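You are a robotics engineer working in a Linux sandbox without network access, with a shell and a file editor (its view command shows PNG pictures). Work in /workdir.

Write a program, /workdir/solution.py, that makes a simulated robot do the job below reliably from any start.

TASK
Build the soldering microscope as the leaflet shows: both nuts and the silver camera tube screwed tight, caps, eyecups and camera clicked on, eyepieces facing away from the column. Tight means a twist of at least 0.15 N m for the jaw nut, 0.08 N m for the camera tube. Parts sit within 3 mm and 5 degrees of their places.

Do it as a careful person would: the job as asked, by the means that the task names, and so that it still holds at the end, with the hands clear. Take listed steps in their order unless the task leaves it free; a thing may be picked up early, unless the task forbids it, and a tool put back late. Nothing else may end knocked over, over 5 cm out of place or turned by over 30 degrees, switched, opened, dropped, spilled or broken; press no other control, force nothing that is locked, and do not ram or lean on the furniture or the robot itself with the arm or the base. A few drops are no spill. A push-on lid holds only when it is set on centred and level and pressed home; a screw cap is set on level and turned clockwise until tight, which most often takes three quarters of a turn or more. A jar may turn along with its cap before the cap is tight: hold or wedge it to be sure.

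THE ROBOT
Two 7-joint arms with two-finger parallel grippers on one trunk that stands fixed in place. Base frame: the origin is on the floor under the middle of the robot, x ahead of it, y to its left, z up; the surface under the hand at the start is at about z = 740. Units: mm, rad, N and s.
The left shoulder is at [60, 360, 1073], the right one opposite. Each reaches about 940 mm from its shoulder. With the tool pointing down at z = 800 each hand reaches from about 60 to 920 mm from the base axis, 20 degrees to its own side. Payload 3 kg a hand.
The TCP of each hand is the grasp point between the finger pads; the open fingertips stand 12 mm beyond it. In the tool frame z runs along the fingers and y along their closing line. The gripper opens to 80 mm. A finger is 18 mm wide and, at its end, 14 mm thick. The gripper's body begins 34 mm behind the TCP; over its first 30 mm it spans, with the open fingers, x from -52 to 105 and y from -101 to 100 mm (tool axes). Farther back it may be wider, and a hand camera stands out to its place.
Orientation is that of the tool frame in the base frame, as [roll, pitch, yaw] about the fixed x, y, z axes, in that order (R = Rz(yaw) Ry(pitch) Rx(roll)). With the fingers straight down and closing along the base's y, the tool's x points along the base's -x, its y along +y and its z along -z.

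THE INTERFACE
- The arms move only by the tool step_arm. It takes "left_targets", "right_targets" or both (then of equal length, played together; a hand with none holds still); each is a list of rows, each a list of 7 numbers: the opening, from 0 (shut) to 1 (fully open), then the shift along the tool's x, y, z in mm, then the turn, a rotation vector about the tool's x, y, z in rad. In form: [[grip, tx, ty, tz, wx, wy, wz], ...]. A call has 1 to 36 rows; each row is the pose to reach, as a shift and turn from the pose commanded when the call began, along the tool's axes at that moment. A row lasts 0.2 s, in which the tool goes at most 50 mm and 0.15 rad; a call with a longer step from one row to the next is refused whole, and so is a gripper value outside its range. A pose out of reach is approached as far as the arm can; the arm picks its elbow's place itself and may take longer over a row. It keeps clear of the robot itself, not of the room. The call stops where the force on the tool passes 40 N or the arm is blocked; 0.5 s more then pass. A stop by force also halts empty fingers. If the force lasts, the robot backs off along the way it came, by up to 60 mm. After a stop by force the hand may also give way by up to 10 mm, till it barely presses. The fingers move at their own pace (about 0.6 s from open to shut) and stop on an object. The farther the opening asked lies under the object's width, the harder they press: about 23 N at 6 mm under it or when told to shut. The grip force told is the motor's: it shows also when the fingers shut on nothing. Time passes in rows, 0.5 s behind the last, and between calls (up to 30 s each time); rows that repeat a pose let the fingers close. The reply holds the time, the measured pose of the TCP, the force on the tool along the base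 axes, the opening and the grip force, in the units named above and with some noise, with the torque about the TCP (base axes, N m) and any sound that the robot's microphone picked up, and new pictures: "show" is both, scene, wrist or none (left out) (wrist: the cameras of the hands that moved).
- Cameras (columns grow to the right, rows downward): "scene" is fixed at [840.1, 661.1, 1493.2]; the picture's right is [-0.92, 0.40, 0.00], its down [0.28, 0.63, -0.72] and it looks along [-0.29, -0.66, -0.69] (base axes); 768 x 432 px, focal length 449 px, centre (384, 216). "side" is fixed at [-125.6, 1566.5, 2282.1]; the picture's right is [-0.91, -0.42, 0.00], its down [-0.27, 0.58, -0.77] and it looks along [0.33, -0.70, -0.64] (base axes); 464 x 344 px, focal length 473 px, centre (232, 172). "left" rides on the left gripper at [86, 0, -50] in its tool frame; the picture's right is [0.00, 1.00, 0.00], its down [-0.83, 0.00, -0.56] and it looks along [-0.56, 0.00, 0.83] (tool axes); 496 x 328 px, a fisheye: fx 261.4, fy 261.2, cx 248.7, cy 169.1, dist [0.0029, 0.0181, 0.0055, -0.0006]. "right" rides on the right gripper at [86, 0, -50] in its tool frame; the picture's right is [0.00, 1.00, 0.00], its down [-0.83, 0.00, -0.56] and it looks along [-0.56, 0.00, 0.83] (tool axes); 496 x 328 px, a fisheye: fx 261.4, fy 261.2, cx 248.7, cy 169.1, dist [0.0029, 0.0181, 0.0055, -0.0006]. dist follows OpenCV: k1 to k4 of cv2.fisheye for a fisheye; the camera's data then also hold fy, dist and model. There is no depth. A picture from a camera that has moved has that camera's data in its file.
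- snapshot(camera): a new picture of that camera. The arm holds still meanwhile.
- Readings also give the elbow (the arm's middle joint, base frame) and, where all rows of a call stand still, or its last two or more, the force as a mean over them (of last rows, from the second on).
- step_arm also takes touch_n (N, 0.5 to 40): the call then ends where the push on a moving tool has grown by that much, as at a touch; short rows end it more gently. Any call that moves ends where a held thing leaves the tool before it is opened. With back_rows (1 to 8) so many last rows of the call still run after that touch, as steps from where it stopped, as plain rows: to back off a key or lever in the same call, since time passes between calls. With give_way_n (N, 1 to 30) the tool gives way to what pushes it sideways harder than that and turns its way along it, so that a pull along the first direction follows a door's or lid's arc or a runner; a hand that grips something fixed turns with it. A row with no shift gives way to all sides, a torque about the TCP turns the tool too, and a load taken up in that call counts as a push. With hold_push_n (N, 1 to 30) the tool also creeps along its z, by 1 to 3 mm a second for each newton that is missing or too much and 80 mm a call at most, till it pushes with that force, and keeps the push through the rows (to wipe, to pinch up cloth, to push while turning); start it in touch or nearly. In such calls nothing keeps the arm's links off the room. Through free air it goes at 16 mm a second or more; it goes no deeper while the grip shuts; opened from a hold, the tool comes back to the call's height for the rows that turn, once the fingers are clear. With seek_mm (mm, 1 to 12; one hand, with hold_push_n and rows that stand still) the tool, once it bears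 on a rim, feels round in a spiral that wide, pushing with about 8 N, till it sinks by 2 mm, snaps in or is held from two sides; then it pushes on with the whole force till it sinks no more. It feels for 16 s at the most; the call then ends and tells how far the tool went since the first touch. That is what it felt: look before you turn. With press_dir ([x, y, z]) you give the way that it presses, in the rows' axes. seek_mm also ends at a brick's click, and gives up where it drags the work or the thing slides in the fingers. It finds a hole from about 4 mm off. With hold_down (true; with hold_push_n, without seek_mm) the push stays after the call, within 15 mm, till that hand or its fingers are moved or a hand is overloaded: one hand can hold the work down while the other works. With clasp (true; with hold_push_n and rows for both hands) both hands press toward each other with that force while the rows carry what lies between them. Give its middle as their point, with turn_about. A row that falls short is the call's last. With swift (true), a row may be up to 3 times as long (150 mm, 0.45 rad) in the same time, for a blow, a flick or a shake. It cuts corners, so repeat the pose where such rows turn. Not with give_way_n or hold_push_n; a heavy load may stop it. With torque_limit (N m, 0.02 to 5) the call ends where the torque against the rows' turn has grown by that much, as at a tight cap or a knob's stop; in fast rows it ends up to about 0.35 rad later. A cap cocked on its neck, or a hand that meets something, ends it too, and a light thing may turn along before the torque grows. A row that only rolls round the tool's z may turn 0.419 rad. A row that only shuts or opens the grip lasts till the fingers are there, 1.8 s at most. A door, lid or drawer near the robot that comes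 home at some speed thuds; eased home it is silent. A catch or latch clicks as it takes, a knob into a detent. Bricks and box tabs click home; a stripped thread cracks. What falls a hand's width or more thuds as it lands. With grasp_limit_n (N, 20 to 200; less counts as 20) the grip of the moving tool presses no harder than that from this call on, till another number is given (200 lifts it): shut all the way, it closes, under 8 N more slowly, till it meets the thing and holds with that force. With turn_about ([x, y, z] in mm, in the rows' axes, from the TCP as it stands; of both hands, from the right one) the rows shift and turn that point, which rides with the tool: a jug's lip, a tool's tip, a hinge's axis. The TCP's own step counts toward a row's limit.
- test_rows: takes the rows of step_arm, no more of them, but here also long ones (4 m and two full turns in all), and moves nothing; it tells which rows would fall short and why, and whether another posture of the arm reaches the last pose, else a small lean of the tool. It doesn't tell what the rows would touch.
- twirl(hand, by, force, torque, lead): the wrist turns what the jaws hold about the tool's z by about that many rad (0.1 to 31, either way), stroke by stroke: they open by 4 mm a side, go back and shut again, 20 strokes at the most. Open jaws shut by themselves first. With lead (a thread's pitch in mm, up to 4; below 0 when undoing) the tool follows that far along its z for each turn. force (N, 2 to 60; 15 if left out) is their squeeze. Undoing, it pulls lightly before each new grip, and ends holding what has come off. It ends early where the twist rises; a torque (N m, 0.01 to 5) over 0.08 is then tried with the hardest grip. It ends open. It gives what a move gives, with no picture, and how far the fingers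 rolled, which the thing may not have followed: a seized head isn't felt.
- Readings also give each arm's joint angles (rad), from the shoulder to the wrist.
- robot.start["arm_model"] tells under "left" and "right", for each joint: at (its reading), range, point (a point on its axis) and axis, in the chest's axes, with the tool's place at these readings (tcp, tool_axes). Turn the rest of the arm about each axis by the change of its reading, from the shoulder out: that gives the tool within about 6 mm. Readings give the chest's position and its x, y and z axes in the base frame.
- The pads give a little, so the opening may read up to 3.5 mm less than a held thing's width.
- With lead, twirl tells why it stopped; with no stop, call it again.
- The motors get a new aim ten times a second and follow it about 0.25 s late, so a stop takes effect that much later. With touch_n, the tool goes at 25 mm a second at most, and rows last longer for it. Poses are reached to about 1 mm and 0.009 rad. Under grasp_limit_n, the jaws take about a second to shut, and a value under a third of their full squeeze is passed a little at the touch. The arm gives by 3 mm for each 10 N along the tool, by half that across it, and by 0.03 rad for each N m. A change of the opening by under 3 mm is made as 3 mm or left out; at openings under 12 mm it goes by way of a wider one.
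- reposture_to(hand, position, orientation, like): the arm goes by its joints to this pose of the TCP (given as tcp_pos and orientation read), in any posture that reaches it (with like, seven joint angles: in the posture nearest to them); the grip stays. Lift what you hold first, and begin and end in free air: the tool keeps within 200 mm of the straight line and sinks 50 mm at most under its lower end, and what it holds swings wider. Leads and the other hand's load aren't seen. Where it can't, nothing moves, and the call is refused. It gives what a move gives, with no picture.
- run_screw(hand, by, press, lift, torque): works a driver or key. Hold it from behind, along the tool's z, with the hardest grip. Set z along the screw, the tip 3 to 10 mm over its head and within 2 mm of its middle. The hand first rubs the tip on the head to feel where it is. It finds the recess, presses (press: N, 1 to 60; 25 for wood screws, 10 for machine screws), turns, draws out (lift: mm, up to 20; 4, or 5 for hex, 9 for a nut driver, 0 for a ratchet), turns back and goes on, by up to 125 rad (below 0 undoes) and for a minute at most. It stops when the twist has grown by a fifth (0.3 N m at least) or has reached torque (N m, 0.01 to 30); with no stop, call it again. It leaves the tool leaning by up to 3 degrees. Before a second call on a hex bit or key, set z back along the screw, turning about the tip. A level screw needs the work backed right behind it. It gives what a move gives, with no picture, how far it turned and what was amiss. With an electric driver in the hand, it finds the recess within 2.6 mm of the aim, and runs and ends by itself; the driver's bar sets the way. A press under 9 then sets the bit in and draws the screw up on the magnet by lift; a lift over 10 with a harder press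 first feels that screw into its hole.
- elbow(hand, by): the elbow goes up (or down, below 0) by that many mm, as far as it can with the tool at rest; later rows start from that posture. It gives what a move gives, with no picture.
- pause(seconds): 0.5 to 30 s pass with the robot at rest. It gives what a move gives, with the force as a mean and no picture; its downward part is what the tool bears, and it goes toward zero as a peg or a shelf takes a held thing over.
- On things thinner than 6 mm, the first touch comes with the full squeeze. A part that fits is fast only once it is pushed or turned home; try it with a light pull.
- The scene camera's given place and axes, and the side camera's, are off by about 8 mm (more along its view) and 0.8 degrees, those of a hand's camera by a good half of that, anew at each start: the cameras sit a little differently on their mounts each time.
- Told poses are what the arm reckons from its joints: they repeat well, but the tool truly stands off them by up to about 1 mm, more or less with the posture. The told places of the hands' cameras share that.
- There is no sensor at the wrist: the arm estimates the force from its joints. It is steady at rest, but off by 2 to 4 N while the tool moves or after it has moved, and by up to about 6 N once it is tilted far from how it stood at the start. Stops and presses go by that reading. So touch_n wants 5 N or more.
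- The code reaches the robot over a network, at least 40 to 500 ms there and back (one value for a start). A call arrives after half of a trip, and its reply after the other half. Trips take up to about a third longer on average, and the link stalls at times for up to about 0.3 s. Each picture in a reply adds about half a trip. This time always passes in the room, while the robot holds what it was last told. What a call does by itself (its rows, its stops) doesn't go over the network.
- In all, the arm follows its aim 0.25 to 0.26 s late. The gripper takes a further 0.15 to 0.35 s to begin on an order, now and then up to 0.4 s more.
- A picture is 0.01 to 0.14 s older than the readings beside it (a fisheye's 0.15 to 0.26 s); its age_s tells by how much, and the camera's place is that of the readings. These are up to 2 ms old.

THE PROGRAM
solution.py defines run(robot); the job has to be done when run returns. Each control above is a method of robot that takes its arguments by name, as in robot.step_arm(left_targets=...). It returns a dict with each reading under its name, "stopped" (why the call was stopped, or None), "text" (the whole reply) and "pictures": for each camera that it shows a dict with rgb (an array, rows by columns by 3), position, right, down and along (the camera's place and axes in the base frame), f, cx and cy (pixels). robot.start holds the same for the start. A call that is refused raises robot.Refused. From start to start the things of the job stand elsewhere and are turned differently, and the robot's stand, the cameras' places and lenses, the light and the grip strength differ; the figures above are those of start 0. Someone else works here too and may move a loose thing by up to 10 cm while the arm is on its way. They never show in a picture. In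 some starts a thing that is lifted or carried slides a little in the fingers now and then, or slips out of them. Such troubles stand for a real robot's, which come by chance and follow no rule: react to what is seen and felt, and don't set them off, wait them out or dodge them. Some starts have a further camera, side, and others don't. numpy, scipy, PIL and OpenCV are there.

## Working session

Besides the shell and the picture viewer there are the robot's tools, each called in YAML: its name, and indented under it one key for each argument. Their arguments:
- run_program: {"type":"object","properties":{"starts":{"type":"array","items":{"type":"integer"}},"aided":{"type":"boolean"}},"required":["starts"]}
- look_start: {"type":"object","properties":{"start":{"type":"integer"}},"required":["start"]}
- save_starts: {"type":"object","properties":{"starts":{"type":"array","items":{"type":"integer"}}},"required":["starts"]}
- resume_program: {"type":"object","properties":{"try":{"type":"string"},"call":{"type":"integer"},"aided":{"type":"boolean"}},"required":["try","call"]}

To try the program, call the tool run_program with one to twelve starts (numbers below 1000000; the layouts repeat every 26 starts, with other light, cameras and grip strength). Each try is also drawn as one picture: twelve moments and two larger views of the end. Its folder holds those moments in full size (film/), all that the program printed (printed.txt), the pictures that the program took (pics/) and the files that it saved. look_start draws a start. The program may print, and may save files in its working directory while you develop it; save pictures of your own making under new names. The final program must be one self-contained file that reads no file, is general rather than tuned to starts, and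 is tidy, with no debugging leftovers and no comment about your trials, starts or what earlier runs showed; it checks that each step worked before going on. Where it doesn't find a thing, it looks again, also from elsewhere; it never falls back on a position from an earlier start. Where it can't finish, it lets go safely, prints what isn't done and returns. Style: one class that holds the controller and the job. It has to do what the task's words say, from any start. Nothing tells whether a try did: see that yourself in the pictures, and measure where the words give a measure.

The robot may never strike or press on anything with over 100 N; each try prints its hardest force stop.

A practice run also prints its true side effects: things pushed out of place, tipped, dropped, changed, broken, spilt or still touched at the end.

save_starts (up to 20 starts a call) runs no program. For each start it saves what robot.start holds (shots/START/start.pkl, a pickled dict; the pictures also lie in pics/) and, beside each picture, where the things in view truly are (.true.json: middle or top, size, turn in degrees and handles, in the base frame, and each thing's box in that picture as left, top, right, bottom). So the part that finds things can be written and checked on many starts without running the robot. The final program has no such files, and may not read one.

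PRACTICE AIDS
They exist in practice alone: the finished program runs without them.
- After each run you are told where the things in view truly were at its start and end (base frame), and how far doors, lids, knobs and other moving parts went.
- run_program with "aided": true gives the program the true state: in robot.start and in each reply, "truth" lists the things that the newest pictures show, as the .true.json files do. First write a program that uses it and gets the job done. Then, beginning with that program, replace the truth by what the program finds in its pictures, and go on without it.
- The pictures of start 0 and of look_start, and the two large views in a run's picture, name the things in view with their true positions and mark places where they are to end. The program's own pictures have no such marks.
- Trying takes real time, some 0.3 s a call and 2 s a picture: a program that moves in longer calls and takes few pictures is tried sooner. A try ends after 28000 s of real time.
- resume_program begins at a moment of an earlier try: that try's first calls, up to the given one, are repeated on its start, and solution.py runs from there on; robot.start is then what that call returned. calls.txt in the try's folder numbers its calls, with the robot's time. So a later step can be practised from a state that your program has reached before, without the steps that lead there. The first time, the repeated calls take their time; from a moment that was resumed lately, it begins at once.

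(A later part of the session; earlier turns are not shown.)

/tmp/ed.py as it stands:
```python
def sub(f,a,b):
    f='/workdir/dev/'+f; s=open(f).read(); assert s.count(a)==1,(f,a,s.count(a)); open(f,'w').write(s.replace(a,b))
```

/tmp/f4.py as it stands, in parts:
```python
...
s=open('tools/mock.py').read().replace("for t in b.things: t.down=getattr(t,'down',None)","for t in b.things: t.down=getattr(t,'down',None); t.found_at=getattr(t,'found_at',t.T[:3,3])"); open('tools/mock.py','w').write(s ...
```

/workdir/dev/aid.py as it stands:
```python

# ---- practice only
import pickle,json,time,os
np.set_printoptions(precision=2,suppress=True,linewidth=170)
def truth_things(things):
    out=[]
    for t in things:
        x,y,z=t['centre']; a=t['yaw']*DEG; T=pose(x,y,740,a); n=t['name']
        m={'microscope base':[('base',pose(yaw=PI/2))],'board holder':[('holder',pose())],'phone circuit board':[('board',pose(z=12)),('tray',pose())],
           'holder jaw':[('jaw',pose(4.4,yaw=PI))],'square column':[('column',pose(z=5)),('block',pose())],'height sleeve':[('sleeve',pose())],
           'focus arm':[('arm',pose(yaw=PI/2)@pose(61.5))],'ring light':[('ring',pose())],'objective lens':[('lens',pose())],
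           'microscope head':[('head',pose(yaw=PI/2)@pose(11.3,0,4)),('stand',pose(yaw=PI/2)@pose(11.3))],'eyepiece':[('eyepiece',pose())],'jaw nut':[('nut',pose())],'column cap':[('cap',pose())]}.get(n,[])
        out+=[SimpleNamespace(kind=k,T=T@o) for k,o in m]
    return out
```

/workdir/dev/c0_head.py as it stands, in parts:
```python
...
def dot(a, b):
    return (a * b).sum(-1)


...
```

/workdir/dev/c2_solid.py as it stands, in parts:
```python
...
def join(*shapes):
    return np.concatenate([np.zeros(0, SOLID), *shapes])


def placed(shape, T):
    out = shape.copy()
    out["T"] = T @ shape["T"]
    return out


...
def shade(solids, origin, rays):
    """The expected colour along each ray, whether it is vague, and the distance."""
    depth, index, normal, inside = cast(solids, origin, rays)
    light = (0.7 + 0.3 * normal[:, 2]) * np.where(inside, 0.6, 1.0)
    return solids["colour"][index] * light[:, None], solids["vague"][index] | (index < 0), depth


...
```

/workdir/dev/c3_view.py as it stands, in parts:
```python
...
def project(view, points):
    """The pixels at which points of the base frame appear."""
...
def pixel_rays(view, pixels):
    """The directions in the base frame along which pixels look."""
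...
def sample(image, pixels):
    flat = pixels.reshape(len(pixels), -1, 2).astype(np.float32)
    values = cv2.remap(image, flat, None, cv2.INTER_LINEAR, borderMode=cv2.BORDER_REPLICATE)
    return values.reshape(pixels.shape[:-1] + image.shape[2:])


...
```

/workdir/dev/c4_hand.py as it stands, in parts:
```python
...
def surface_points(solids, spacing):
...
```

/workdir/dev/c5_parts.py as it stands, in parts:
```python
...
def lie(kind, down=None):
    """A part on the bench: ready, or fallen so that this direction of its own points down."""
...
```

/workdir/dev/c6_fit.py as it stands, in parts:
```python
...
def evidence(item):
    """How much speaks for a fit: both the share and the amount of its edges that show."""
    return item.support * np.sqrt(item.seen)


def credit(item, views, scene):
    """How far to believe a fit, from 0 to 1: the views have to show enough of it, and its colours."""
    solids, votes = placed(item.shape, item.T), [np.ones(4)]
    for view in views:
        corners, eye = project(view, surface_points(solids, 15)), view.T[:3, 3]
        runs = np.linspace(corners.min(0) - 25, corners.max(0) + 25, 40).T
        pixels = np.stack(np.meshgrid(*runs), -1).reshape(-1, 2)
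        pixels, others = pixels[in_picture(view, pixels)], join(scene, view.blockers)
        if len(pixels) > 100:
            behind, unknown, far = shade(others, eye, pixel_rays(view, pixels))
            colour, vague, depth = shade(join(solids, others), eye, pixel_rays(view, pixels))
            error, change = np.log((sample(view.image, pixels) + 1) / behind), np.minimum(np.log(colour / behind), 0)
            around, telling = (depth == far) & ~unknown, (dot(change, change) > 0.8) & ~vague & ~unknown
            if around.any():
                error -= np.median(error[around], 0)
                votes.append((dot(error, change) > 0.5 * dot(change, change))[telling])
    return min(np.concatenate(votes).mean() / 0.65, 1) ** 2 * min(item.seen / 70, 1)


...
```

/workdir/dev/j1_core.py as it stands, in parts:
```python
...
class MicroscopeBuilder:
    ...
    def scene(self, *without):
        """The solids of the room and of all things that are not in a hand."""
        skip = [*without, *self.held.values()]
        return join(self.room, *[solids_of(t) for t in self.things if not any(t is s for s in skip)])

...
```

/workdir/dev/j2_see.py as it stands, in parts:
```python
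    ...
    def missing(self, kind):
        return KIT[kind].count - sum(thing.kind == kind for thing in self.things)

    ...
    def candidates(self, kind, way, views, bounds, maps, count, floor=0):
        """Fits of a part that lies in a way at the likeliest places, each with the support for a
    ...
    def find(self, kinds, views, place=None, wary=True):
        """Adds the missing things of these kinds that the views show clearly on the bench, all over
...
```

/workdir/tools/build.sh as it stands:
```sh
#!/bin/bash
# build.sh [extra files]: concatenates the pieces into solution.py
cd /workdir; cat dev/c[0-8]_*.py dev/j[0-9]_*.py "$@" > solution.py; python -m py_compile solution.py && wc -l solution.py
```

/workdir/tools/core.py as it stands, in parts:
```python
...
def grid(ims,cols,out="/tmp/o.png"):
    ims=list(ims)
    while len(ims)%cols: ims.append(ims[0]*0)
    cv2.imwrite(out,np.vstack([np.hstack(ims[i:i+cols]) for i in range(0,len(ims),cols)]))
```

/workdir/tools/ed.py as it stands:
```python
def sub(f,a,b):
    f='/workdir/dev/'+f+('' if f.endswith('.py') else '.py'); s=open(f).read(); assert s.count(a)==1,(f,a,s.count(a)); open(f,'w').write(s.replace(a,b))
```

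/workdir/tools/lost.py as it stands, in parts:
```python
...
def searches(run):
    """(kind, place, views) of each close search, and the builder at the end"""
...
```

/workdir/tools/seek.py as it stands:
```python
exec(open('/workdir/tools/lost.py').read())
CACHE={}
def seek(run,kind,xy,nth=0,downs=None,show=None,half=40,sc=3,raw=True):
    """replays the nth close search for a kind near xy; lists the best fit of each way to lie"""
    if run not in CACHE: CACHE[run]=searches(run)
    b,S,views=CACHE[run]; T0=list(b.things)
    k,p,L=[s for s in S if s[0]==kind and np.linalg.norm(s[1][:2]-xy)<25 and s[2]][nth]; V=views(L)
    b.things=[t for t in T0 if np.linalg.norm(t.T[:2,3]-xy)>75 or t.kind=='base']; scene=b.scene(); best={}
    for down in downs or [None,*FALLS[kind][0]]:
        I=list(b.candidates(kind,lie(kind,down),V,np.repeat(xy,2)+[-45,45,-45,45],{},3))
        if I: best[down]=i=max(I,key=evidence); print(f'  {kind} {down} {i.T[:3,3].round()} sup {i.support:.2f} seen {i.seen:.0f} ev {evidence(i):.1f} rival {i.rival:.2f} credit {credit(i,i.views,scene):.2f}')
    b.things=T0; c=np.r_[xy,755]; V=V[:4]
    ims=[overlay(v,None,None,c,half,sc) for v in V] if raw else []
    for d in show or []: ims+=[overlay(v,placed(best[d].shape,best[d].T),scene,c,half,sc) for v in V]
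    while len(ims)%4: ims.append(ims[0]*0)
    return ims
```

View /tmp/o.png

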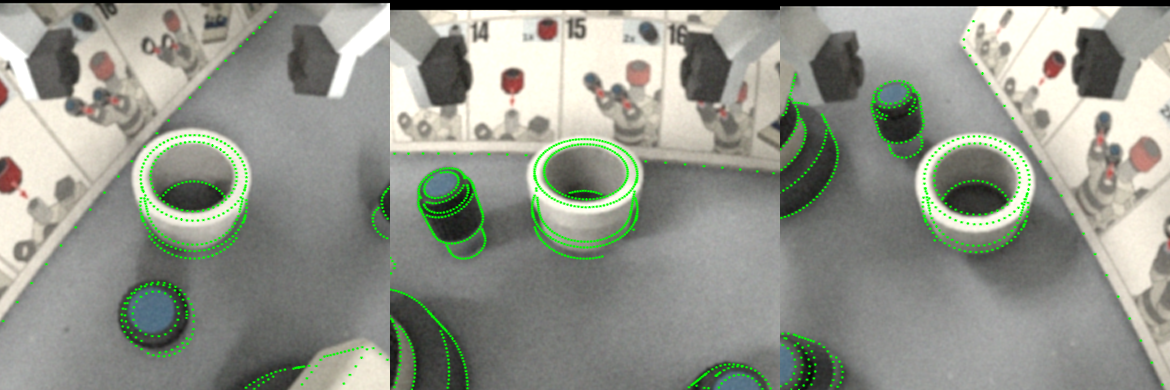

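```bash
cd /workdir; export OMP_NUM_THREADS=1 OPENBLAS_NUM_THREADS=1; 
cat > /tmp/t.py <<'EOF'
exec(open('/workdir/tools/seek.py').read())
xy=np.array([825,-301]); ims=[]
b,S,views=searches('039_start125'); b.things=[t for t in b.things if t.kind!='ring']; k,p,L=[s for s in S if s[0]=='ring' and np.linalg.norm(s[1][:2]-xy)<25][0]; V=views(L); scene=b.scene()
it=max(b.candidates('ring',lie('ring'),V,np.repeat(xy,2)+[-45,45,-45,45],{},3),key=evidence); solids=placed(it.shape,it.T); print(it.support,it.seen,credit(it,it.views,scene))
for view in V:
    corners, eye = project(view, surface_points(solids, 15)), view.T[:3, 3]
    runs = np.linspace(corners.min(0) - 25, corners.max(0) + 25, 40).T
    pixels = np.stack(np.meshgrid(*runs), -1).reshape(-1, 2); others=join(scene, view.blockers)
    behind, unknown, far = shade(others, eye, pixel_rays(view, pixels))
    colour, vague, depth = shade(join(solids, others), eye, pixel_rays(view, pixels))
    error, change = np.log((sample(view.image, pixels) + 1) / behind), np.minimum(np.log(colour / behind),0)
    around, telling = (depth == far) & ~unknown, (dot(change, change) > 0.8) & ~vague & ~unknown
    error -= np.median(error[around], 0); v=(dot(error, change) > 0.5 * dot(change, change)); print(telling.sum(),v[telling].sum(),(depth<far).sum())
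    im=(colour*110).clip(0,255); im[telling&~v]=(255,0,0); im[telling&v]=(0,255,0); ims.append(cv2.resize(im.reshape(40,40,3).astype(np.uint8),(240,240),interpolation=0))
grid(ims,3)
EOF
python /tmp/t.py
```

```text
0.5204648112362298 443.10173866698244 0.14792899408284022
0 0 429
28 4 478
0 0 431
```

View /tmp/o.png

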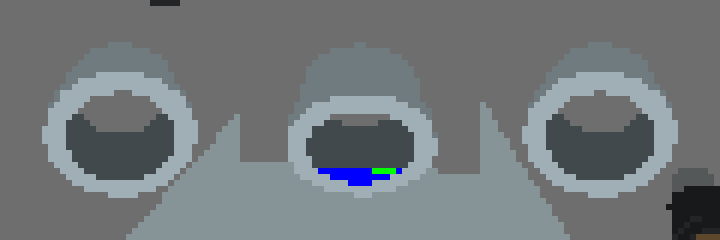

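```bash
cd /workdir; export OMP_NUM_THREADS=1 OPENBLAS_NUM_THREADS=1; 
cat > /tmp/e.py <<'EOF'
exec(open('tools/ed.py').read())
sub('c6_fit','''    """How far to believe a fit, from 0 to 1: the views have to show enough of it, and its colours."""
    solids, votes = placed(item.shape, item.T), [np.ones(4)]
    for view in views:''','''    """How far to believe a fit, from 0 to 1: the views have to show enough of it. Unless its edges
    leave no doubt, they also have to show its dark colours."""
    solids, votes = placed(item.shape, item.T), [np.ones(6)]
    for view in views if evidence(item) < 7 else ():''')
sub('c6_fit','''            around, telling = (depth == far) & ~unknown, (dot(change, change) > 0.8) & ~vague & ~unknown
''','''            around = (depth == far) & ~unknown
            telling = (dot(change, change) > 0.8) & (colour.min(1) < 0.5) & ~vague & ~unknown
''')
EOF
python /tmp/e.py; tools/build.sh dev/aid.py dev/log.py
cat > /tmp/t.py <<'EOF'
exec(open('/workdir/tools/seek.py').read())
b,S,views=searches('039_start125'); b.things=[t for t in b.things if t.kind!='ring']; k,p,L=[s for s in S if s[0]=='ring'][0]; b.find(['ring'],views(L),p); print(b.missing('ring'),b.hints['ring'],b.things[-1].T[:3,3],b.things[-1].down)
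EOF
python /tmp/t.py
```

```text
2482 solution.py
1 [array([ 826.14, -301.91,  740.  ])] [603.9  -65.64 778.49] None
```

run_program:
  starts: [126,127,128,129,130,131,132,133,134,135,136,151]

```text
start 126: the program ran to its end; ended at 1822 s after 933 calls; force stops 1, the hardest at 40 N; side effects: none; picture: runs/040_start126/film.png
truly, at the start (base frame, mm): microscope base middle [617.0, 71.0, 775.0], turned -91.0 degrees; board holder middle [549.0, 373.0, 758.0], turned 4.0 degrees; phone circuit board middle [449.0, 232.0, 754.0], turned -84.0 degrees; holder jaw middle [542.0, 473.0, 745.0], turned -45.0 degrees; holder jaw middle [556.0, 295.0, 745.0], turned -112.0 degrees; square column middle [819.0, 147.0, 845.0], turned -90.0 degrees; height sleeve middle [715.0, 295.0, 775.0], turned -152.0 degrees; focus arm middle [871.0, 366.0, 769.0], turned 110.0 degrees; ring light middle [711.0, -220.0, 758.0], turned -96.0 degrees; objective lens middle [616.0, -340.0, 754.0], turned 60.0 degrees; microscope head middle [718.0, -120.0, 806.0], turned -87.0 degrees; eyepiece middle [408.0, 106.0, 763.0], turned 7.0 degrees; eyepiece middle [808.0, -32.0, 763.0], turned -141.0 degrees; jaw nut middle [426.0, 302.0, 747.0], turned 51.0 degrees; jaw nut middle [535.0, -76.0, 747.0], turned 53.0 degrees; column cap middle [437.0, -108.0, 748.0], turned -179.0 degrees
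truly, at the end (base frame, mm): microscope base middle [617.0, 71.0, 775.0], turned -91.0 degrees; board holder middle [592.0, 72.0, 778.0], turned 89.0 degrees; phone circuit board middle [593.0, 72.0, 780.0], turned -92.0 degrees; holder jaw middle [591.0, 29.0, 785.0], turned -91.0 degrees; holder jaw middle [594.0, 115.0, 785.0], turned 89.0 degrees; square column middle [701.0, 70.0, 860.0], turned -91.0 degrees; height sleeve middle [703.0, 70.0, 845.0], turned 163.0 degrees; focus arm middle [638.0, 71.0, 908.0], turned -91.0 degrees; ring light middle [592.0, 73.0, 886.0], turned -153.0 degrees; objective lens middle [593.0, 73.0, 901.0], turned 88.0 degrees; microscope head middle [581.0, 73.0, 956.0], turned -90.0 degrees; eyepiece middle [541.0, 42.0, 1012.0], turned -43.0 degrees; eyepiece middle [540.0, 104.0, 1012.0], turned -25.0 degrees; jaw nut middle [594.0, 119.0, 797.0], turned 0.0 degrees; jaw nut middle [591.0, 25.0, 797.0], turned -32.0 degrees; column cap middle [700.0, 70.0, 956.0], turned 179.0 degrees
rm was stopped: stopped (left hand): the held thing left the tool; the commanded pose is now the measured one; #493 SEARCH ['arm'] [811. 283.]; #507 TROUBLE the arm is not in the fingers; #510 SEARCH ['arm'] [810. 291.]; #552 slid cap [ 8 -1  0]; #558 slid cap [-7  0  2]; #746 SCREWED tube 3 -1.7; #899 TROUBLE the left hand stopped short: stopped in row 1 (left hand): the force on the tool passed its limit at 40 N (the readings are from after the stop); the commanded pose is now the measured one
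calls 933 clock 1822.0 cpu 301

start 127: the program ran to its end; ended at 2637 s after 1212 calls; force stops 0; side effects: none; picture: runs/040_start127/film.png
truly, at the start (base frame, mm): microscope base middle [558.0, 12.0, 775.0], turned -96.0 degrees; board holder middle [527.0, 428.0, 758.0], turned 88.0 degrees; phone circuit board middle [449.0, 191.0, 754.0], turned -100.0 degrees; holder jaw middle [537.0, 279.0, 745.0], turned 28.0 degrees; holder jaw middle [426.0, 310.0, 745.0], turned 36.0 degrees; square column middle [621.0, 191.0, 845.0], turned -86.0 degrees; height sleeve middle [525.0, 161.0, 775.0], turned 75.0 degrees; focus arm middle [845.0, 199.0, 769.0], turned 68.0 degrees; ring light middle [784.0, -38.0, 758.0], turned 56.0 degrees; objective lens middle [618.0, -388.0, 754.0], turned 116.0 degrees; microscope head middle [627.0, -155.0, 806.0], turned -87.0 degrees; eyepiece middle [538.0, -145.0, 763.0], turned 17.0 degrees; eyepiece middle [612.0, -312.0, 763.0], turned -113.0 degrees; jaw nut middle [379.0, -98.0, 747.0], turned -174.0 degrees; jaw nut middle [356.0, 81.0, 747.0], turned 105.0 degrees; column cap middle [620.0, 280.0, 748.0], turned 12.0 degrees
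truly, at the end (base frame, mm): microscope base middle [558.0, 12.0, 775.0], turned -96.0 degrees; board holder middle [533.0, 15.0, 778.0], turned 84.0 degrees; phone circuit board middle [534.0, 15.0, 780.0], turned -96.0 degrees; holder jaw middle [538.0, 57.0, 785.0], turned 84.0 degrees; holder jaw middle [528.0, -29.0, 785.0], turned -96.0 degrees; square column middle [642.0, 4.0, 860.0], turned -96.0 degrees; height sleeve middle [642.0, 5.0, 845.0], turned 98.0 degrees; focus arm middle [579.0, 11.0, 908.0], turned -96.0 degrees; ring light middle [533.0, 17.0, 886.0], turned -160.0 degrees; objective lens middle [533.0, 17.0, 901.0], turned -175.0 degrees; microscope head middle [521.0, 19.0, 956.0], turned -96.0 degrees; eyepiece middle [477.0, -8.0, 1012.0], turned 86.0 degrees; eyepiece middle [483.0, 54.0, 1012.0], turned 2.0 degrees; jaw nut middle [538.0, 61.0, 797.0], turned -164.0 degrees; jaw nut middle [528.0, -32.0, 797.0], turned 172.0 degrees; column cap middle [641.0, 5.0, 956.0], turned -96.0 degrees
Stopped, as no hand can get at the cup. Not done: first cup, second cup.
d): the held thing left the tool; the commanded pose is now the measured one; #1023 SEARCH ['cup'] [458. -77.]; #1034 SEARCH ['cup'] [ 608. -104.]; #1042 SEARCH ['cup'] [ 457. -178.]; #1086 SEARCH ['cup'] [ 608. -104.]; #1127 SEARCH ['cup'] [ 607. -112.]; #1169 SEARCH ['cup'] [ 602. -112.]; #1211 TROUBLE no hand can get at the cup; #1211 TROUBLE no hand can get at the cup; #1211 TROUBLE no hand can get at the cup; #1211 TROUBLE no hand can get at the cup; #1211 TROUBLE no hand can get at the cup
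calls 1212 clock 2636.8 cpu 550

start 128: the program ran to its end; ended at 1846 s after 876 calls; force stops 0; side effects: none; picture: runs/040_start128/film.png
truly, at the start (base frame, mm): microscope base middle [716.0, 47.0, 775.0], turned 87.0 degrees; board holder middle [625.0, 240.0, 758.0], turned -71.0 degrees; phone circuit board middle [495.0, 186.0, 754.0], turned -110.0 degrees; holder jaw middle [480.0, 272.0, 745.0], turned -75.0 degrees; holder jaw middle [497.0, 408.0, 745.0], turned 17.0 degrees; square column middle [748.0, 221.0, 845.0], turned -91.0 degrees; height sleeve middle [835.0, 179.0, 775.0], turned 48.0 degrees; focus arm middle [864.0, 379.0, 769.0], turned 148.0 degrees; ring light middle [820.0, -252.0, 758.0], turned 96.0 degrees; objective lens middle [593.0, -224.0, 754.0], turned -128.0 degrees; microscope head middle [709.0, -116.0, 806.0], turned -86.0 degrees; eyepiece middle [577.0, -125.0, 763.0], turned -61.0 degrees; eyepiece middle [496.0, 88.0, 763.0], turned 47.0 degrees; jaw nut middle [607.0, -73.0, 747.0], turned -150.0 degrees; jaw nut middle [515.0, -152.0, 747.0], turned 97.0 degrees; column cap middle [528.0, -2.0, 748.0], turned -73.0 degrees
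truly, at the end (base frame, mm): microscope base middle [716.0, 47.0, 775.0], turned 88.0 degrees; board holder middle [741.0, 46.0, 778.0], turned 87.0 degrees; phone circuit board middle [741.0, 46.0, 780.0], turned -93.0 degrees; holder jaw middle [743.0, 90.0, 785.0], turned 88.0 degrees; holder jaw middle [739.0, 3.0, 785.0], turned -93.0 degrees; square column middle [632.0, 50.0, 860.0], turned -92.0 degrees; height sleeve middle [631.0, 51.0, 845.0], turned -117.0 degrees; focus arm middle [695.0, 47.0, 908.0], turned 88.0 degrees; ring light middle [741.0, 45.0, 886.0], turned 78.0 degrees; objective lens middle [741.0, 44.0, 901.0], turned -160.0 degrees; microscope head middle [753.0, 44.0, 956.0], turned 91.0 degrees; eyepiece middle [794.0, 13.0, 1012.0], turned 179.0 degrees; eyepiece middle [793.0, 75.0, 1012.0], turned -50.0 degrees; jaw nut middle [739.0, -1.0, 797.0], turned -135.0 degrees; jaw nut middle [743.0, 93.0, 797.0], turned -165.0 degrees; column cap middle [633.0, 50.0, 956.0], turned -3.0 degrees
Stopped, as no hand can get at the cup. Not done: second cup.
#49 SEARCH ['jaw'] [480. 269.]; #268 SCREWED first nut 3 -0.1; #429 SCREWED second nut 3 -2.1; #467 ASIDE sleeve [566. 275.]; #732 SCREWED tube 3 -0.9; #874 TROUBLE no hand can get at the cup; #874 TROUBLE no hand can get at the cup; #874 TROUBLE no hand can get at the cup; #874 TROUBLE no hand can get at the cup; #874 TROUBLE no hand can get at the cup; #874 TROUBLE no hand can get at the cup
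calls 876 clock 1845.7 cpu 487

start 129: the program ran to its end; ended at 2117 s after 938 calls; force stops 0; side effects: none; picture: runs/040_start129/film.png
truly, at the start (base frame, mm): microscope base middle [560.0, -3.0, 775.0], turned -84.0 degrees; board holder middle [457.0, 264.0, 758.0], turned -91.0 degrees; phone circuit board middle [343.0, 186.0, 754.0], turned -122.0 degrees; holder jaw middle [334.0, 274.0, 745.0], turned 150.0 degrees; holder jaw middle [442.0, 390.0, 745.0], turned 128.0 degrees; square column middle [681.0, 164.0, 845.0], turned -84.0 degrees; height sleeve middle [688.0, 310.0, 775.0], turned 64.0 degrees; focus arm middle [567.0, 421.0, 769.0], turned -162.0 degrees; ring light middle [504.0, -391.0, 758.0], turned -5.0 degrees; objective lens middle [652.0, -290.0, 754.0], turned -177.0 degrees; microscope head middle [493.0, -188.0, 806.0], turned -95.0 degrees; eyepiece middle [394.0, -61.0, 763.0], turned 10.0 degrees; eyepiece middle [574.0, -357.0, 763.0], turned -145.0 degrees; jaw nut middle [372.0, 390.0, 747.0], turned -176.0 degrees; jaw nut middle [375.0, 72.0, 747.0], turned -101.0 degrees; column cap middle [519.0, 137.0, 748.0], turned 79.0 degrees
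truly, at the end (base frame, mm): microscope base middle [560.0, -3.0, 775.0], turned -84.0 degrees; board holder middle [535.0, -6.0, 778.0], turned 96.0 degrees; phone circuit board middle [535.0, -6.0, 780.0], turned -85.0 degrees; holder jaw middle [539.0, -48.0, 785.0], turned -85.0 degrees; holder jaw middle [531.0, 37.0, 785.0], turned 96.0 degrees; square column middle [644.0, 6.0, 860.0], turned -174.0 degrees; height sleeve middle [644.0, 6.0, 845.0], turned -140.0 degrees; focus arm middle [581.0, 0.0, 908.0], turned -84.0 degrees; ring light middle [535.0, -4.0, 886.0], turned 32.0 degrees; objective lens middle [535.0, -4.0, 901.0], turned -145.0 degrees; microscope head middle [524.0, -5.0, 956.0], turned -82.0 degrees; eyepiece middle [479.0, 20.0, 1012.0], turned -36.0 degrees; eyepiece middle [487.0, -41.0, 1012.0], turned -67.0 degrees; jaw nut middle [531.0, 41.0, 797.0], turned 118.0 degrees; jaw nut middle [540.0, -52.0, 797.0], turned -10.0 degrees; column cap middle [643.0, 6.0, 956.0], turned -174.0 degrees
#52 SEARCH ['jaw'] [439. 392.]; #296 SCREWED first nut 3 -2.5; #426 SCREWED second nut 3 -2.5; #721 SCREWED tube 3 -1.3; #825 TROUBLE the eyepiece is not where it was; #825 SEARCH ['eyepiece'] [393. -62.]; #836 SEARCH ['eyepiece'] [312. -96.]
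calls 938 clock 2116.3 cpu 319

start 130: the program ran to its end; ended at 1930 s after 949 calls; force stops 0; side effects: none; picture: runs/040_start130/film.png
truly, at the start (base frame, mm): microscope base middle [581.0, -29.0, 775.0], turned -87.0 degrees; board holder middle [541.0, 263.0, 758.0], turned 55.0 degrees; phone circuit board middle [412.0, 151.0, 754.0], turned -99.0 degrees; holder jaw middle [541.0, 398.0, 745.0], turned 149.0 degrees; holder jaw middle [562.0, 145.0, 745.0], turned -2.0 degrees; square column middle [672.0, 153.0, 845.0], turned -84.0 degrees; height sleeve middle [376.0, -44.0, 775.0], turned -113.0 degrees; focus arm middle [818.0, 225.0, 769.0], turned 118.0 degrees; ring light middle [663.0, -347.0, 758.0], turned -34.0 degrees; objective lens middle [523.0, -428.0, 754.0], turned -87.0 degrees; microscope head middle [659.0, -212.0, 806.0], turned -75.0 degrees; eyepiece middle [780.0, 29.0, 763.0], turned -21.0 degrees; eyepiece middle [407.0, -263.0, 763.0], turned -179.0 degrees; jaw nut middle [565.0, -314.0, 747.0], turned 55.0 degrees; jaw nut middle [456.0, -268.0, 747.0], turned -110.0 degrees; column cap middle [493.0, 129.0, 748.0], turned 97.0 degrees
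truly, at the end (base frame, mm): microscope base middle [581.0, -30.0, 775.0], turned -87.0 degrees; board holder middle [556.0, -31.0, 778.0], turned 93.0 degrees; phone circuit board middle [556.0, -31.0, 780.0], turned -87.0 degrees; holder jaw middle [558.0, -74.0, 785.0], turned -87.0 degrees; holder jaw middle [555.0, 11.0, 785.0], turned 92.0 degrees; square column middle [665.0, -26.0, 860.0], turned -87.0 degrees; height sleeve middle [666.0, -25.0, 845.0], turned 101.0 degrees; focus arm middle [602.0, -29.0, 908.0], turned -87.0 degrees; ring light middle [556.0, -31.0, 886.0], turned 132.0 degrees; objective lens middle [556.0, -31.0, 901.0], turned -24.0 degrees; microscope head middle [543.0, -32.0, 956.0], turned -86.0 degrees; eyepiece middle [500.0, -4.0, 1012.0], turned -87.0 degrees; eyepiece middle [504.0, -66.0, 1012.0], turned 132.0 degrees; jaw nut middle [554.0, 16.0, 797.0], turned -112.0 degrees; jaw nut middle [558.0, -78.0, 797.0], turned 68.0 degrees; column cap middle [664.0, -26.0, 956.0], turned 3.0 degrees
#52 SEARCH ['jaw'] [537. 401.]; #324 SCREWED first nut 3 -2.6; #449 SCREWED second nut 3 -2.1; #738 SCREWED tube 3 -0.9
calls 949 clock 1930.0 cpu 359

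start 131: the program ran to its end; ended at 2231 s after 1057 calls; force stops 0; side effects: none; picture: runs/040_start131/film.png
truly, at the start (base frame, mm): microscope base middle [629.0, 16.0, 775.0], turned -95.0 degrees; board holder middle [501.0, 372.0, 758.0], turned 93.0 degrees; phone circuit board middle [432.0, 167.0, 754.0], turned -71.0 degrees; holder jaw middle [357.0, 193.0, 745.0], turned -81.0 degrees; holder jaw middle [431.0, 348.0, 745.0], turned -166.0 degrees; square column middle [670.0, 190.0, 845.0], turned -120.0 degrees; height sleeve middle [409.0, 70.0, 775.0], turned 124.0 degrees; focus arm middle [690.0, 344.0, 769.0], turned 164.0 degrees; ring light middle [709.0, -304.0, 758.0], turned -169.0 degrees; objective lens middle [580.0, -311.0, 754.0], turned -43.0 degrees; microscope head middle [617.0, -159.0, 806.0], turned -101.0 degrees; eyepiece middle [750.0, -370.0, 763.0], turned -3.0 degrees; eyepiece middle [397.0, -346.0, 763.0], turned 25.0 degrees; jaw nut middle [489.0, -131.0, 747.0], turned 101.0 degrees; jaw nut middle [555.0, 202.0, 747.0], turned 98.0 degrees; column cap middle [418.0, -177.0, 748.0], turned 43.0 degrees
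truly, at the end (base frame, mm): microscope base middle [629.0, 15.0, 775.0], turned -95.0 degrees; board holder middle [604.0, 17.0, 778.0], turned 84.0 degrees; phone circuit board middle [604.0, 17.0, 780.0], turned -96.0 degrees; holder jaw middle [608.0, 59.0, 785.0], turned 84.0 degrees; holder jaw middle [600.0, -26.0, 785.0], turned -94.0 degrees; square column middle [713.0, 8.0, 860.0], turned -95.0 degrees; height sleeve middle [713.0, 9.0, 845.0], turned -79.0 degrees; focus arm middle [650.0, 14.0, 908.0], turned -95.0 degrees; ring light middle [604.0, 19.0, 886.0], turned -128.0 degrees; objective lens middle [604.0, 19.0, 901.0], turned 29.0 degrees; microscope head middle [592.0, 21.0, 956.0], turned -96.0 degrees; eyepiece middle [554.0, 56.0, 1012.0], turned 46.0 degrees; eyepiece middle [548.0, -6.0, 1012.0], turned 20.0 degrees; jaw nut middle [608.0, 64.0, 797.0], turned 79.0 degrees; jaw nut middle [599.0, -30.0, 797.0], turned 104.0 degrees; column cap middle [711.0, 9.0, 956.0], turned 85.0 degrees
#52 SEARCH ['jaw'] [358. 190.]; #381 SCREWED first nut 3 -2.3; #515 SCREWED second nut 3 -2.9; #799 SCREWED tube 3 -0.9; #864 TROUBLE the eyepiece is not in the fingers; #866 SEARCH ['eyepiece'] [ 751. -369.]; #890 ASIDE eyepiece [558. 230.]; #903 SEARCH ['eyepiece'] [558. 230.]
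calls 1057 clock 2230.7 cpu 396

start 132: the program ran to its end; ended at 1781 s after 907 calls; force stops 0; side effects: none; picture: runs/040_start132/film.png
truly, at the start (base frame, mm): microscope base middle [566.0, 10.0, 775.0], turned -87.0 degrees; board holder middle [505.0, 290.0, 758.0], turned -90.0 degrees; phone circuit board middle [415.0, 191.0, 754.0], turned -102.0 degrees; holder jaw middle [426.0, 371.0, 745.0], turned 153.0 degrees; holder jaw middle [401.0, 72.0, 745.0], turned -42.0 degrees; square column middle [714.0, 185.0, 845.0], turned -108.0 degrees; height sleeve middle [623.0, 172.0, 775.0], turned -66.0 degrees; focus arm middle [635.0, 294.0, 769.0], turned -79.0 degrees; ring light middle [414.0, -467.0, 758.0], turned -29.0 degrees; objective lens middle [490.0, -212.0, 754.0], turned -29.0 degrees; microscope head middle [679.0, -202.0, 806.0], turned -67.0 degrees; eyepiece middle [411.0, -373.0, 763.0], turned 16.0 degrees; eyepiece middle [707.0, -337.0, 763.0], turned 21.0 degrees; jaw nut middle [543.0, 160.0, 747.0], turned 36.0 degrees; jaw nut middle [389.0, -145.0, 747.0], turned -179.0 degrees; column cap middle [729.0, -3.0, 748.0], turned 14.0 degrees
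truly, at the end (base frame, mm): microscope base middle [566.0, 10.0, 775.0], turned -87.0 degrees; board holder middle [541.0, 9.0, 778.0], turned -87.0 degrees; phone circuit board middle [541.0, 9.0, 780.0], turned -87.0 degrees; holder jaw middle [539.0, 53.0, 785.0], turned 93.0 degrees; holder jaw middle [543.0, -34.0, 785.0], turned -87.0 degrees; square column middle [650.0, 15.0, 860.0], turned -87.0 degrees; height sleeve middle [651.0, 15.0, 845.0], turned -47.0 degrees; focus arm middle [587.0, 11.0, 908.0], turned -87.0 degrees; ring light middle [541.0, 9.0, 886.0], turned 48.0 degrees; objective lens middle [541.0, 9.0, 901.0], turned 34.0 degrees; microscope head middle [529.0, 8.0, 956.0], turned -86.0 degrees; eyepiece middle [486.0, 36.0, 1012.0], turned 40.0 degrees; eyepiece middle [490.0, -26.0, 1012.0], turned 96.0 degrees; jaw nut middle [539.0, 56.0, 797.0], turned 85.0 degrees; jaw nut middle [543.0, -38.0, 797.0], turned -81.0 degrees; column cap middle [649.0, 15.0, 956.0], turned -176.0 degrees
#51 SEARCH ['jaw'] [422. 372.]; #66 SEARCH ['jaw'] [458. 319.]; #74 SEARCH ['jaw'] [458. 226.]; #92 ASIDE cap [406. 290.]; #157 TROUBLE the jaw is not where it was; #159 SEARCH ['jaw'] [404.  69.]; #169 SEARCH ['jaw'] [410. -20.]; #353 SCREWED first nut 3 -2.5; #481 SCREWED second nut 3 -2.5; #756 SCREWED tube 3 0.3
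calls 907 clock 1780.7 cpu 308

start 133: the program ran to its end; ended at 2120 s after 1138 calls; force stops 0; side effects: none; picture: runs/040_start133/film.png
truly, at the start (base frame, mm): microscope base middle [641.0, -67.0, 775.0], turned -87.0 degrees; board holder middle [518.0, 223.0, 758.0], turned 173.0 degrees; phone circuit board middle [510.0, 99.0, 754.0], turned -99.0 degrees; holder jaw middle [548.0, 348.0, 745.0], turned 169.0 degrees; holder jaw middle [491.0, 389.0, 745.0], turned -162.0 degrees; square column middle [765.0, 84.0, 845.0], turned -109.0 degrees; height sleeve middle [601.0, 86.0, 775.0], turned 135.0 degrees; focus arm middle [710.0, 274.0, 769.0], turned 90.0 degrees; ring light middle [762.0, -419.0, 758.0], turned 115.0 degrees; objective lens middle [596.0, -394.0, 754.0], turned 175.0 degrees; microscope head middle [698.0, -227.0, 806.0], turned -90.0 degrees; eyepiece middle [517.0, -210.0, 763.0], turned 98.0 degrees; eyepiece middle [679.0, -315.0, 763.0], turned 25.0 degrees; jaw nut middle [466.0, -42.0, 747.0], turned -81.0 degrees; jaw nut middle [417.0, -9.0, 747.0], turned 15.0 degrees; column cap middle [433.0, 61.0, 748.0], turned -100.0 degrees
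truly, at the end (base frame, mm): microscope base middle [641.0, -67.0, 775.0], turned -87.0 degrees; board holder middle [616.0, -68.0, 778.0], turned 92.0 degrees; phone circuit board middle [616.0, -68.0, 780.0], turned -88.0 degrees; holder jaw middle [615.0, -25.0, 785.0], turned 92.0 degrees; holder jaw middle [618.0, -111.0, 785.0], turned -88.0 degrees; square column middle [725.0, -63.0, 860.0], turned -87.0 degrees; height sleeve middle [726.0, -63.0, 845.0], turned 2.0 degrees; focus arm middle [662.0, -66.0, 908.0], turned -87.0 degrees; ring light middle [616.0, -68.0, 886.0], turned 147.0 degrees; objective lens middle [617.0, -68.0, 901.0], turned 177.0 degrees; microscope head middle [605.0, -68.0, 956.0], turned -88.0 degrees; eyepiece middle [566.0, -100.0, 1012.0], turned 110.0 degrees; eyepiece middle [563.0, -38.0, 1012.0], turned 103.0 degrees; jaw nut middle [618.0, -115.0, 797.0], turned 173.0 degrees; jaw nut middle [614.0, -21.0, 797.0], turned 39.0 degrees; column cap middle [724.0, -63.0, 956.0], turned -178.0 degrees
#87 ASIDE sleeve [493. 215.]; #524 SCREWED first nut 3 -2.6; #647 SCREWED second nut 3 -2.1; #940 SCREWED tube 3 -1.7
calls 1138 clock 2120.4 cpu 272

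start 134: the program ran to its end; ended at 1773 s after 940 calls; force stops 1, the hardest at 40 N; side effects: none; picture: runs/040_start134/film.png
truly, at the start (base frame, mm): microscope base middle [727.0, 10.0, 775.0], turned -89.0 degrees; board holder middle [626.0, 411.0, 758.0], turned -106.0 degrees; phone circuit board middle [604.0, 175.0, 754.0], turned -121.0 degrees; holder jaw middle [903.0, 303.0, 745.0], turned -151.0 degrees; holder jaw middle [542.0, 261.0, 745.0], turned 78.0 degrees; square column middle [883.0, 158.0, 845.0], turned -115.0 degrees; height sleeve middle [777.0, 189.0, 775.0], turned -50.0 degrees; focus arm middle [754.0, 332.0, 769.0], turned 159.0 degrees; ring light middle [825.0, -347.0, 758.0], turned -90.0 degrees; objective lens middle [744.0, -313.0, 754.0], turned -90.0 degrees; microscope head middle [822.0, -165.0, 806.0], turned -63.0 degrees; eyepiece middle [569.0, -44.0, 763.0], turned 106.0 degrees; eyepiece middle [526.0, -291.0, 763.0], turned -53.0 degrees; jaw nut middle [721.0, -183.0, 747.0], turned 159.0 degrees; jaw nut middle [587.0, -109.0, 747.0], turned -94.0 degrees; column cap middle [511.0, 133.0, 748.0], turned -42.0 degrees
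truly, at the end (base frame, mm): microscope base middle [727.0, 11.0, 775.0], turned -89.0 degrees; board holder middle [702.0, 10.0, 778.0], turned -90.0 degrees; phone circuit board middle [702.0, 10.0, 780.0], turned 90.0 degrees; holder jaw middle [701.0, 52.0, 785.0], turned 92.0 degrees; holder jaw middle [702.0, -32.0, 785.0], turned -89.0 degrees; square column middle [811.0, 12.0, 860.0], turned -89.0 degrees; height sleeve middle [812.0, 12.0, 845.0], turned -170.0 degrees; focus arm middle [748.0, 12.0, 908.0], turned -89.0 degrees; ring light middle [701.0, 12.0, 886.0], turned -59.0 degrees; objective lens middle [702.0, 13.0, 901.0], turned -62.0 degrees; microscope head middle [689.0, 14.0, 956.0], turned -92.0 degrees; eyepiece middle [649.0, 46.0, 1012.0], turned -157.0 degrees; eyepiece middle [648.0, -16.0, 1012.0], turned 3.0 degrees; jaw nut middle [701.0, 57.0, 797.0], turned 126.0 degrees; jaw nut middle [702.0, -37.0, 797.0], turned 8.0 degrees; column cap middle [809.0, 12.0, 956.0], turned 1.0 degrees
#50 SEARCH ['jaw'] [900. 301.]; #164 not in: second jaw; #306 SCREWED first nut 3 -2.5; #444 SCREWED second nut 3 -3.3; #743 SCREWED tube 3 -1.3; #858 TROUBLE the right hand stopped short: stopped in row 1 (right hand): the force on the tool passed its limit at 40 N (the readings are from after the stop); the commanded pose is now the measured one
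calls 940 clock 1773.3 cpu 270

start 135: the program ran to its end; ended at 2231 s after 969 calls; force stops 0; side effects: none; picture: runs/040_start135/film.png
truly, at the start (base frame, mm): microscope base middle [550.0, -35.0, 775.0], turned -89.0 degrees; board holder middle [495.0, 279.0, 758.0], turned -90.0 degrees; phone circuit board middle [431.0, 130.0, 754.0], turned -82.0 degrees; holder jaw middle [421.0, 337.0, 745.0], turned -112.0 degrees; holder jaw middle [651.0, 249.0, 745.0], turned -6.0 degrees; square column middle [600.0, 109.0, 845.0], turned -85.0 degrees; height sleeve middle [511.0, 104.0, 775.0], turned 126.0 degrees; focus arm middle [783.0, 282.0, 769.0], turned -179.0 degrees; ring light middle [422.0, -462.0, 758.0], turned 88.0 degrees; objective lens middle [386.0, -258.0, 754.0], turned -8.0 degrees; microscope head middle [672.0, -209.0, 806.0], turned -82.0 degrees; eyepiece middle [737.0, 24.0, 763.0], turned -64.0 degrees; eyepiece middle [651.0, -300.0, 763.0], turned -12.0 degrees; jaw nut middle [354.0, 57.0, 747.0], turned -7.0 degrees; jaw nut middle [358.0, 144.0, 747.0], turned -13.0 degrees; column cap middle [794.0, 29.0, 748.0], turned 126.0 degrees
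truly, at the end (base frame, mm): microscope base middle [550.0, -35.0, 775.0], turned -89.0 degrees; board holder middle [525.0, -36.0, 778.0], turned -89.0 degrees; phone circuit board middle [525.0, -35.0, 780.0], turned 91.0 degrees; holder jaw middle [525.0, -79.0, 785.0], turned -89.0 degrees; holder jaw middle [524.0, 7.0, 785.0], turned 90.0 degrees; square column middle [634.0, -34.0, 860.0], turned -89.0 degrees; height sleeve middle [634.0, -34.0, 845.0], turned -158.0 degrees; focus arm middle [571.0, -35.0, 908.0], turned -89.0 degrees; ring light middle [524.0, -36.0, 886.0], turned -137.0 degrees; objective lens middle [523.0, -36.0, 901.0], turned 18.0 degrees; microscope head middle [511.0, -37.0, 956.0], turned -86.0 degrees; eyepiece middle [468.0, -9.0, 1012.0], turned -96.0 degrees; eyepiece middle [472.0, -71.0, 1012.0], turned 81.0 degrees; jaw nut middle [525.0, -83.0, 797.0], turned 71.0 degrees; jaw nut middle [524.0, 11.0, 797.0], turned -148.0 degrees; column cap middle [633.0, -34.0, 956.0], turned 1.0 degrees
#54 SEARCH ['jaw'] [419. 333.]; #75 ASIDE cap [ 500. -250.]; #329 SCREWED first nut 3 -2.9; #461 SCREWED second nut 3 -2.9; #759 SCREWED tube 3 -1.7
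calls 969 clock 2230.8 cpu 348

start 136: the program ran to its end; ended at 2523 s after 1055 calls; force stops 0; side effects: none; picture: runs/040_start136/film.png
truly, at the start (base frame, mm): microscope base middle [648.0, -58.0, 775.0], turned -88.0 degrees; board holder middle [602.0, 237.0, 758.0], turned -93.0 degrees; phone circuit board middle [528.0, 88.0, 754.0], turned -98.0 degrees; holder jaw middle [730.0, 288.0, 745.0], turned -104.0 degrees; holder jaw middle [516.0, 208.0, 745.0], turned 133.0 degrees; square column middle [839.0, 120.0, 845.0], turned -60.0 degrees; height sleeve middle [734.0, 193.0, 775.0], turned 142.0 degrees; focus arm middle [873.0, 263.0, 769.0], turned 121.0 degrees; ring light middle [826.0, -403.0, 758.0], turned -93.0 degrees; objective lens middle [733.0, -374.0, 754.0], turned -21.0 degrees; microscope head middle [744.0, -225.0, 806.0], turned -90.0 degrees; eyepiece middle [846.0, 24.0, 763.0], turned -9.0 degrees; eyepiece middle [521.0, -454.0, 763.0], turned 55.0 degrees; jaw nut middle [461.0, 132.0, 747.0], turned -58.0 degrees; jaw nut middle [851.0, -60.0, 747.0], turned -106.0 degrees; column cap middle [487.0, 287.0, 748.0], turned -72.0 degrees
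truly, at the end (base frame, mm): microscope base middle [648.0, -57.0, 775.0], turned -88.0 degrees; board holder middle [623.0, -58.0, 778.0], turned 92.0 degrees; phone circuit board middle [623.0, -58.0, 780.0], turned -88.0 degrees; holder jaw middle [623.0, -16.0, 785.0], turned 92.0 degrees; holder jaw middle [625.0, -101.0, 785.0], turned -88.0 degrees; square column middle [732.0, -54.0, 860.0], turned 2.0 degrees; height sleeve middle [733.0, -54.0, 845.0], turned 114.0 degrees; focus arm middle [669.0, -55.0, 908.0], turned -88.0 degrees; ring light middle [621.0, -56.0, 886.0], turned -62.0 degrees; objective lens middle [620.0, -55.0, 901.0], turned 26.0 degrees; microscope head middle [608.0, -55.0, 956.0], turned -89.0 degrees; eyepiece middle [566.0, -24.0, 1012.0], turned 110.0 degrees; eyepiece middle [568.0, -87.0, 1012.0], turned 136.0 degrees; jaw nut middle [625.0, -105.0, 797.0], turned 10.0 degrees; jaw nut middle [622.0, -11.0, 797.0], turned 88.0 degrees; column cap middle [731.0, -53.0, 956.0], turned -88.0 degrees
#51 SEARCH ['jaw'] [728. 285.]; #143 TROUBLE the jaw is not where it was; #145 SEARCH ['jaw'] [728. 285.]; #153 SEARCH ['jaw'] [780. 299.]; #317 SCREWED first nut 3 -2.9; #332 ASIDE eyepiece [558. 200.]; #475 SCREWED second nut 3 -2.5; #544 ASIDE arm [558. 365.]; #559 TROUBLE the arm is not where it was; #561 SEARCH ['arm'] [560. 364.]; #802 SCREWED tube 3 -1.3; #874 slid eyepiece [ 4 -3 -4]; #938 not in: first cup; #953 not in: first cup; #968 not in: first cup
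calls 1055 clock 2522.9 cpu 381

start 151: the program ran to its end; ended at 1727 s after 903 calls; force stops 0; side effects: none; picture: runs/040_start151/film.png
truly, at the start (base frame, mm): microscope base middle [629.0, -19.0, 775.0], turned -90.0 degrees; board holder middle [562.0, 272.0, 758.0], turned 1.0 degrees; phone circuit board middle [482.0, 167.0, 754.0], turned -94.0 degrees; holder jaw middle [923.0, 326.0, 745.0], turned 10.0 degrees; holder jaw middle [625.0, 403.0, 745.0], turned -44.0 degrees; square column middle [854.0, 117.0, 845.0], turned -99.0 degrees; height sleeve middle [834.0, 32.0, 775.0], turned 29.0 degrees; focus arm middle [708.0, 297.0, 769.0], turned 174.0 degrees; ring light middle [796.0, -343.0, 758.0], turned -94.0 degrees; objective lens middle [572.0, -160.0, 754.0], turned 65.0 degrees; microscope head middle [702.0, -211.0, 806.0], turned -102.0 degrees; eyepiece middle [802.0, -233.0, 763.0], turned 98.0 degrees; eyepiece middle [714.0, -357.0, 763.0], turned -67.0 degrees; jaw nut middle [556.0, 115.0, 747.0], turned -11.0 degrees; jaw nut middle [514.0, -393.0, 747.0], turned -1.0 degrees; column cap middle [588.0, 174.0, 748.0], turned -111.0 degrees
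truly, at the end (base frame, mm): microscope base middle [629.0, -19.0, 775.0], turned -91.0 degrees; board holder middle [604.0, -18.0, 778.0], turned 89.0 degrees; phone circuit board middle [603.0, -17.0, 780.0], turned -91.0 degrees; holder jaw middle [604.0, 25.0, 785.0], turned 89.0 degrees; holder jaw middle [602.0, -60.0, 785.0], turned -91.0 degrees; square column middle [713.0, -19.0, 860.0], turned -91.0 degrees; height sleeve middle [713.0, -19.0, 845.0], turned -61.0 degrees; focus arm middle [650.0, -18.0, 908.0], turned -91.0 degrees; ring light middle [603.0, -17.0, 886.0], turned -48.0 degrees; objective lens middle [603.0, -16.0, 901.0], turned 72.0 degrees; microscope head middle [591.0, -15.0, 956.0], turned -92.0 degrees; eyepiece middle [551.0, 17.0, 1012.0], turned 107.0 degrees; eyepiece middle [550.0, -45.0, 1012.0], turned -38.0 degrees; jaw nut middle [603.0, -65.0, 797.0], turned 44.0 degrees; jaw nut middle [604.0, 29.0, 797.0], turned -24.0 degrees; column cap middle [711.0, -18.0, 956.0], turned -91.0 degrees
#52 SEARCH ['jaw'] [628. 400.]; #295 SCREWED first nut 3 -2.9; #429 SCREWED second nut 3 -2.9; #472 ASIDE sleeve [556. 380.]; #735 SCREWED tube 3 -0.5
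calls 903 clock 1726.8 cpu 285
```

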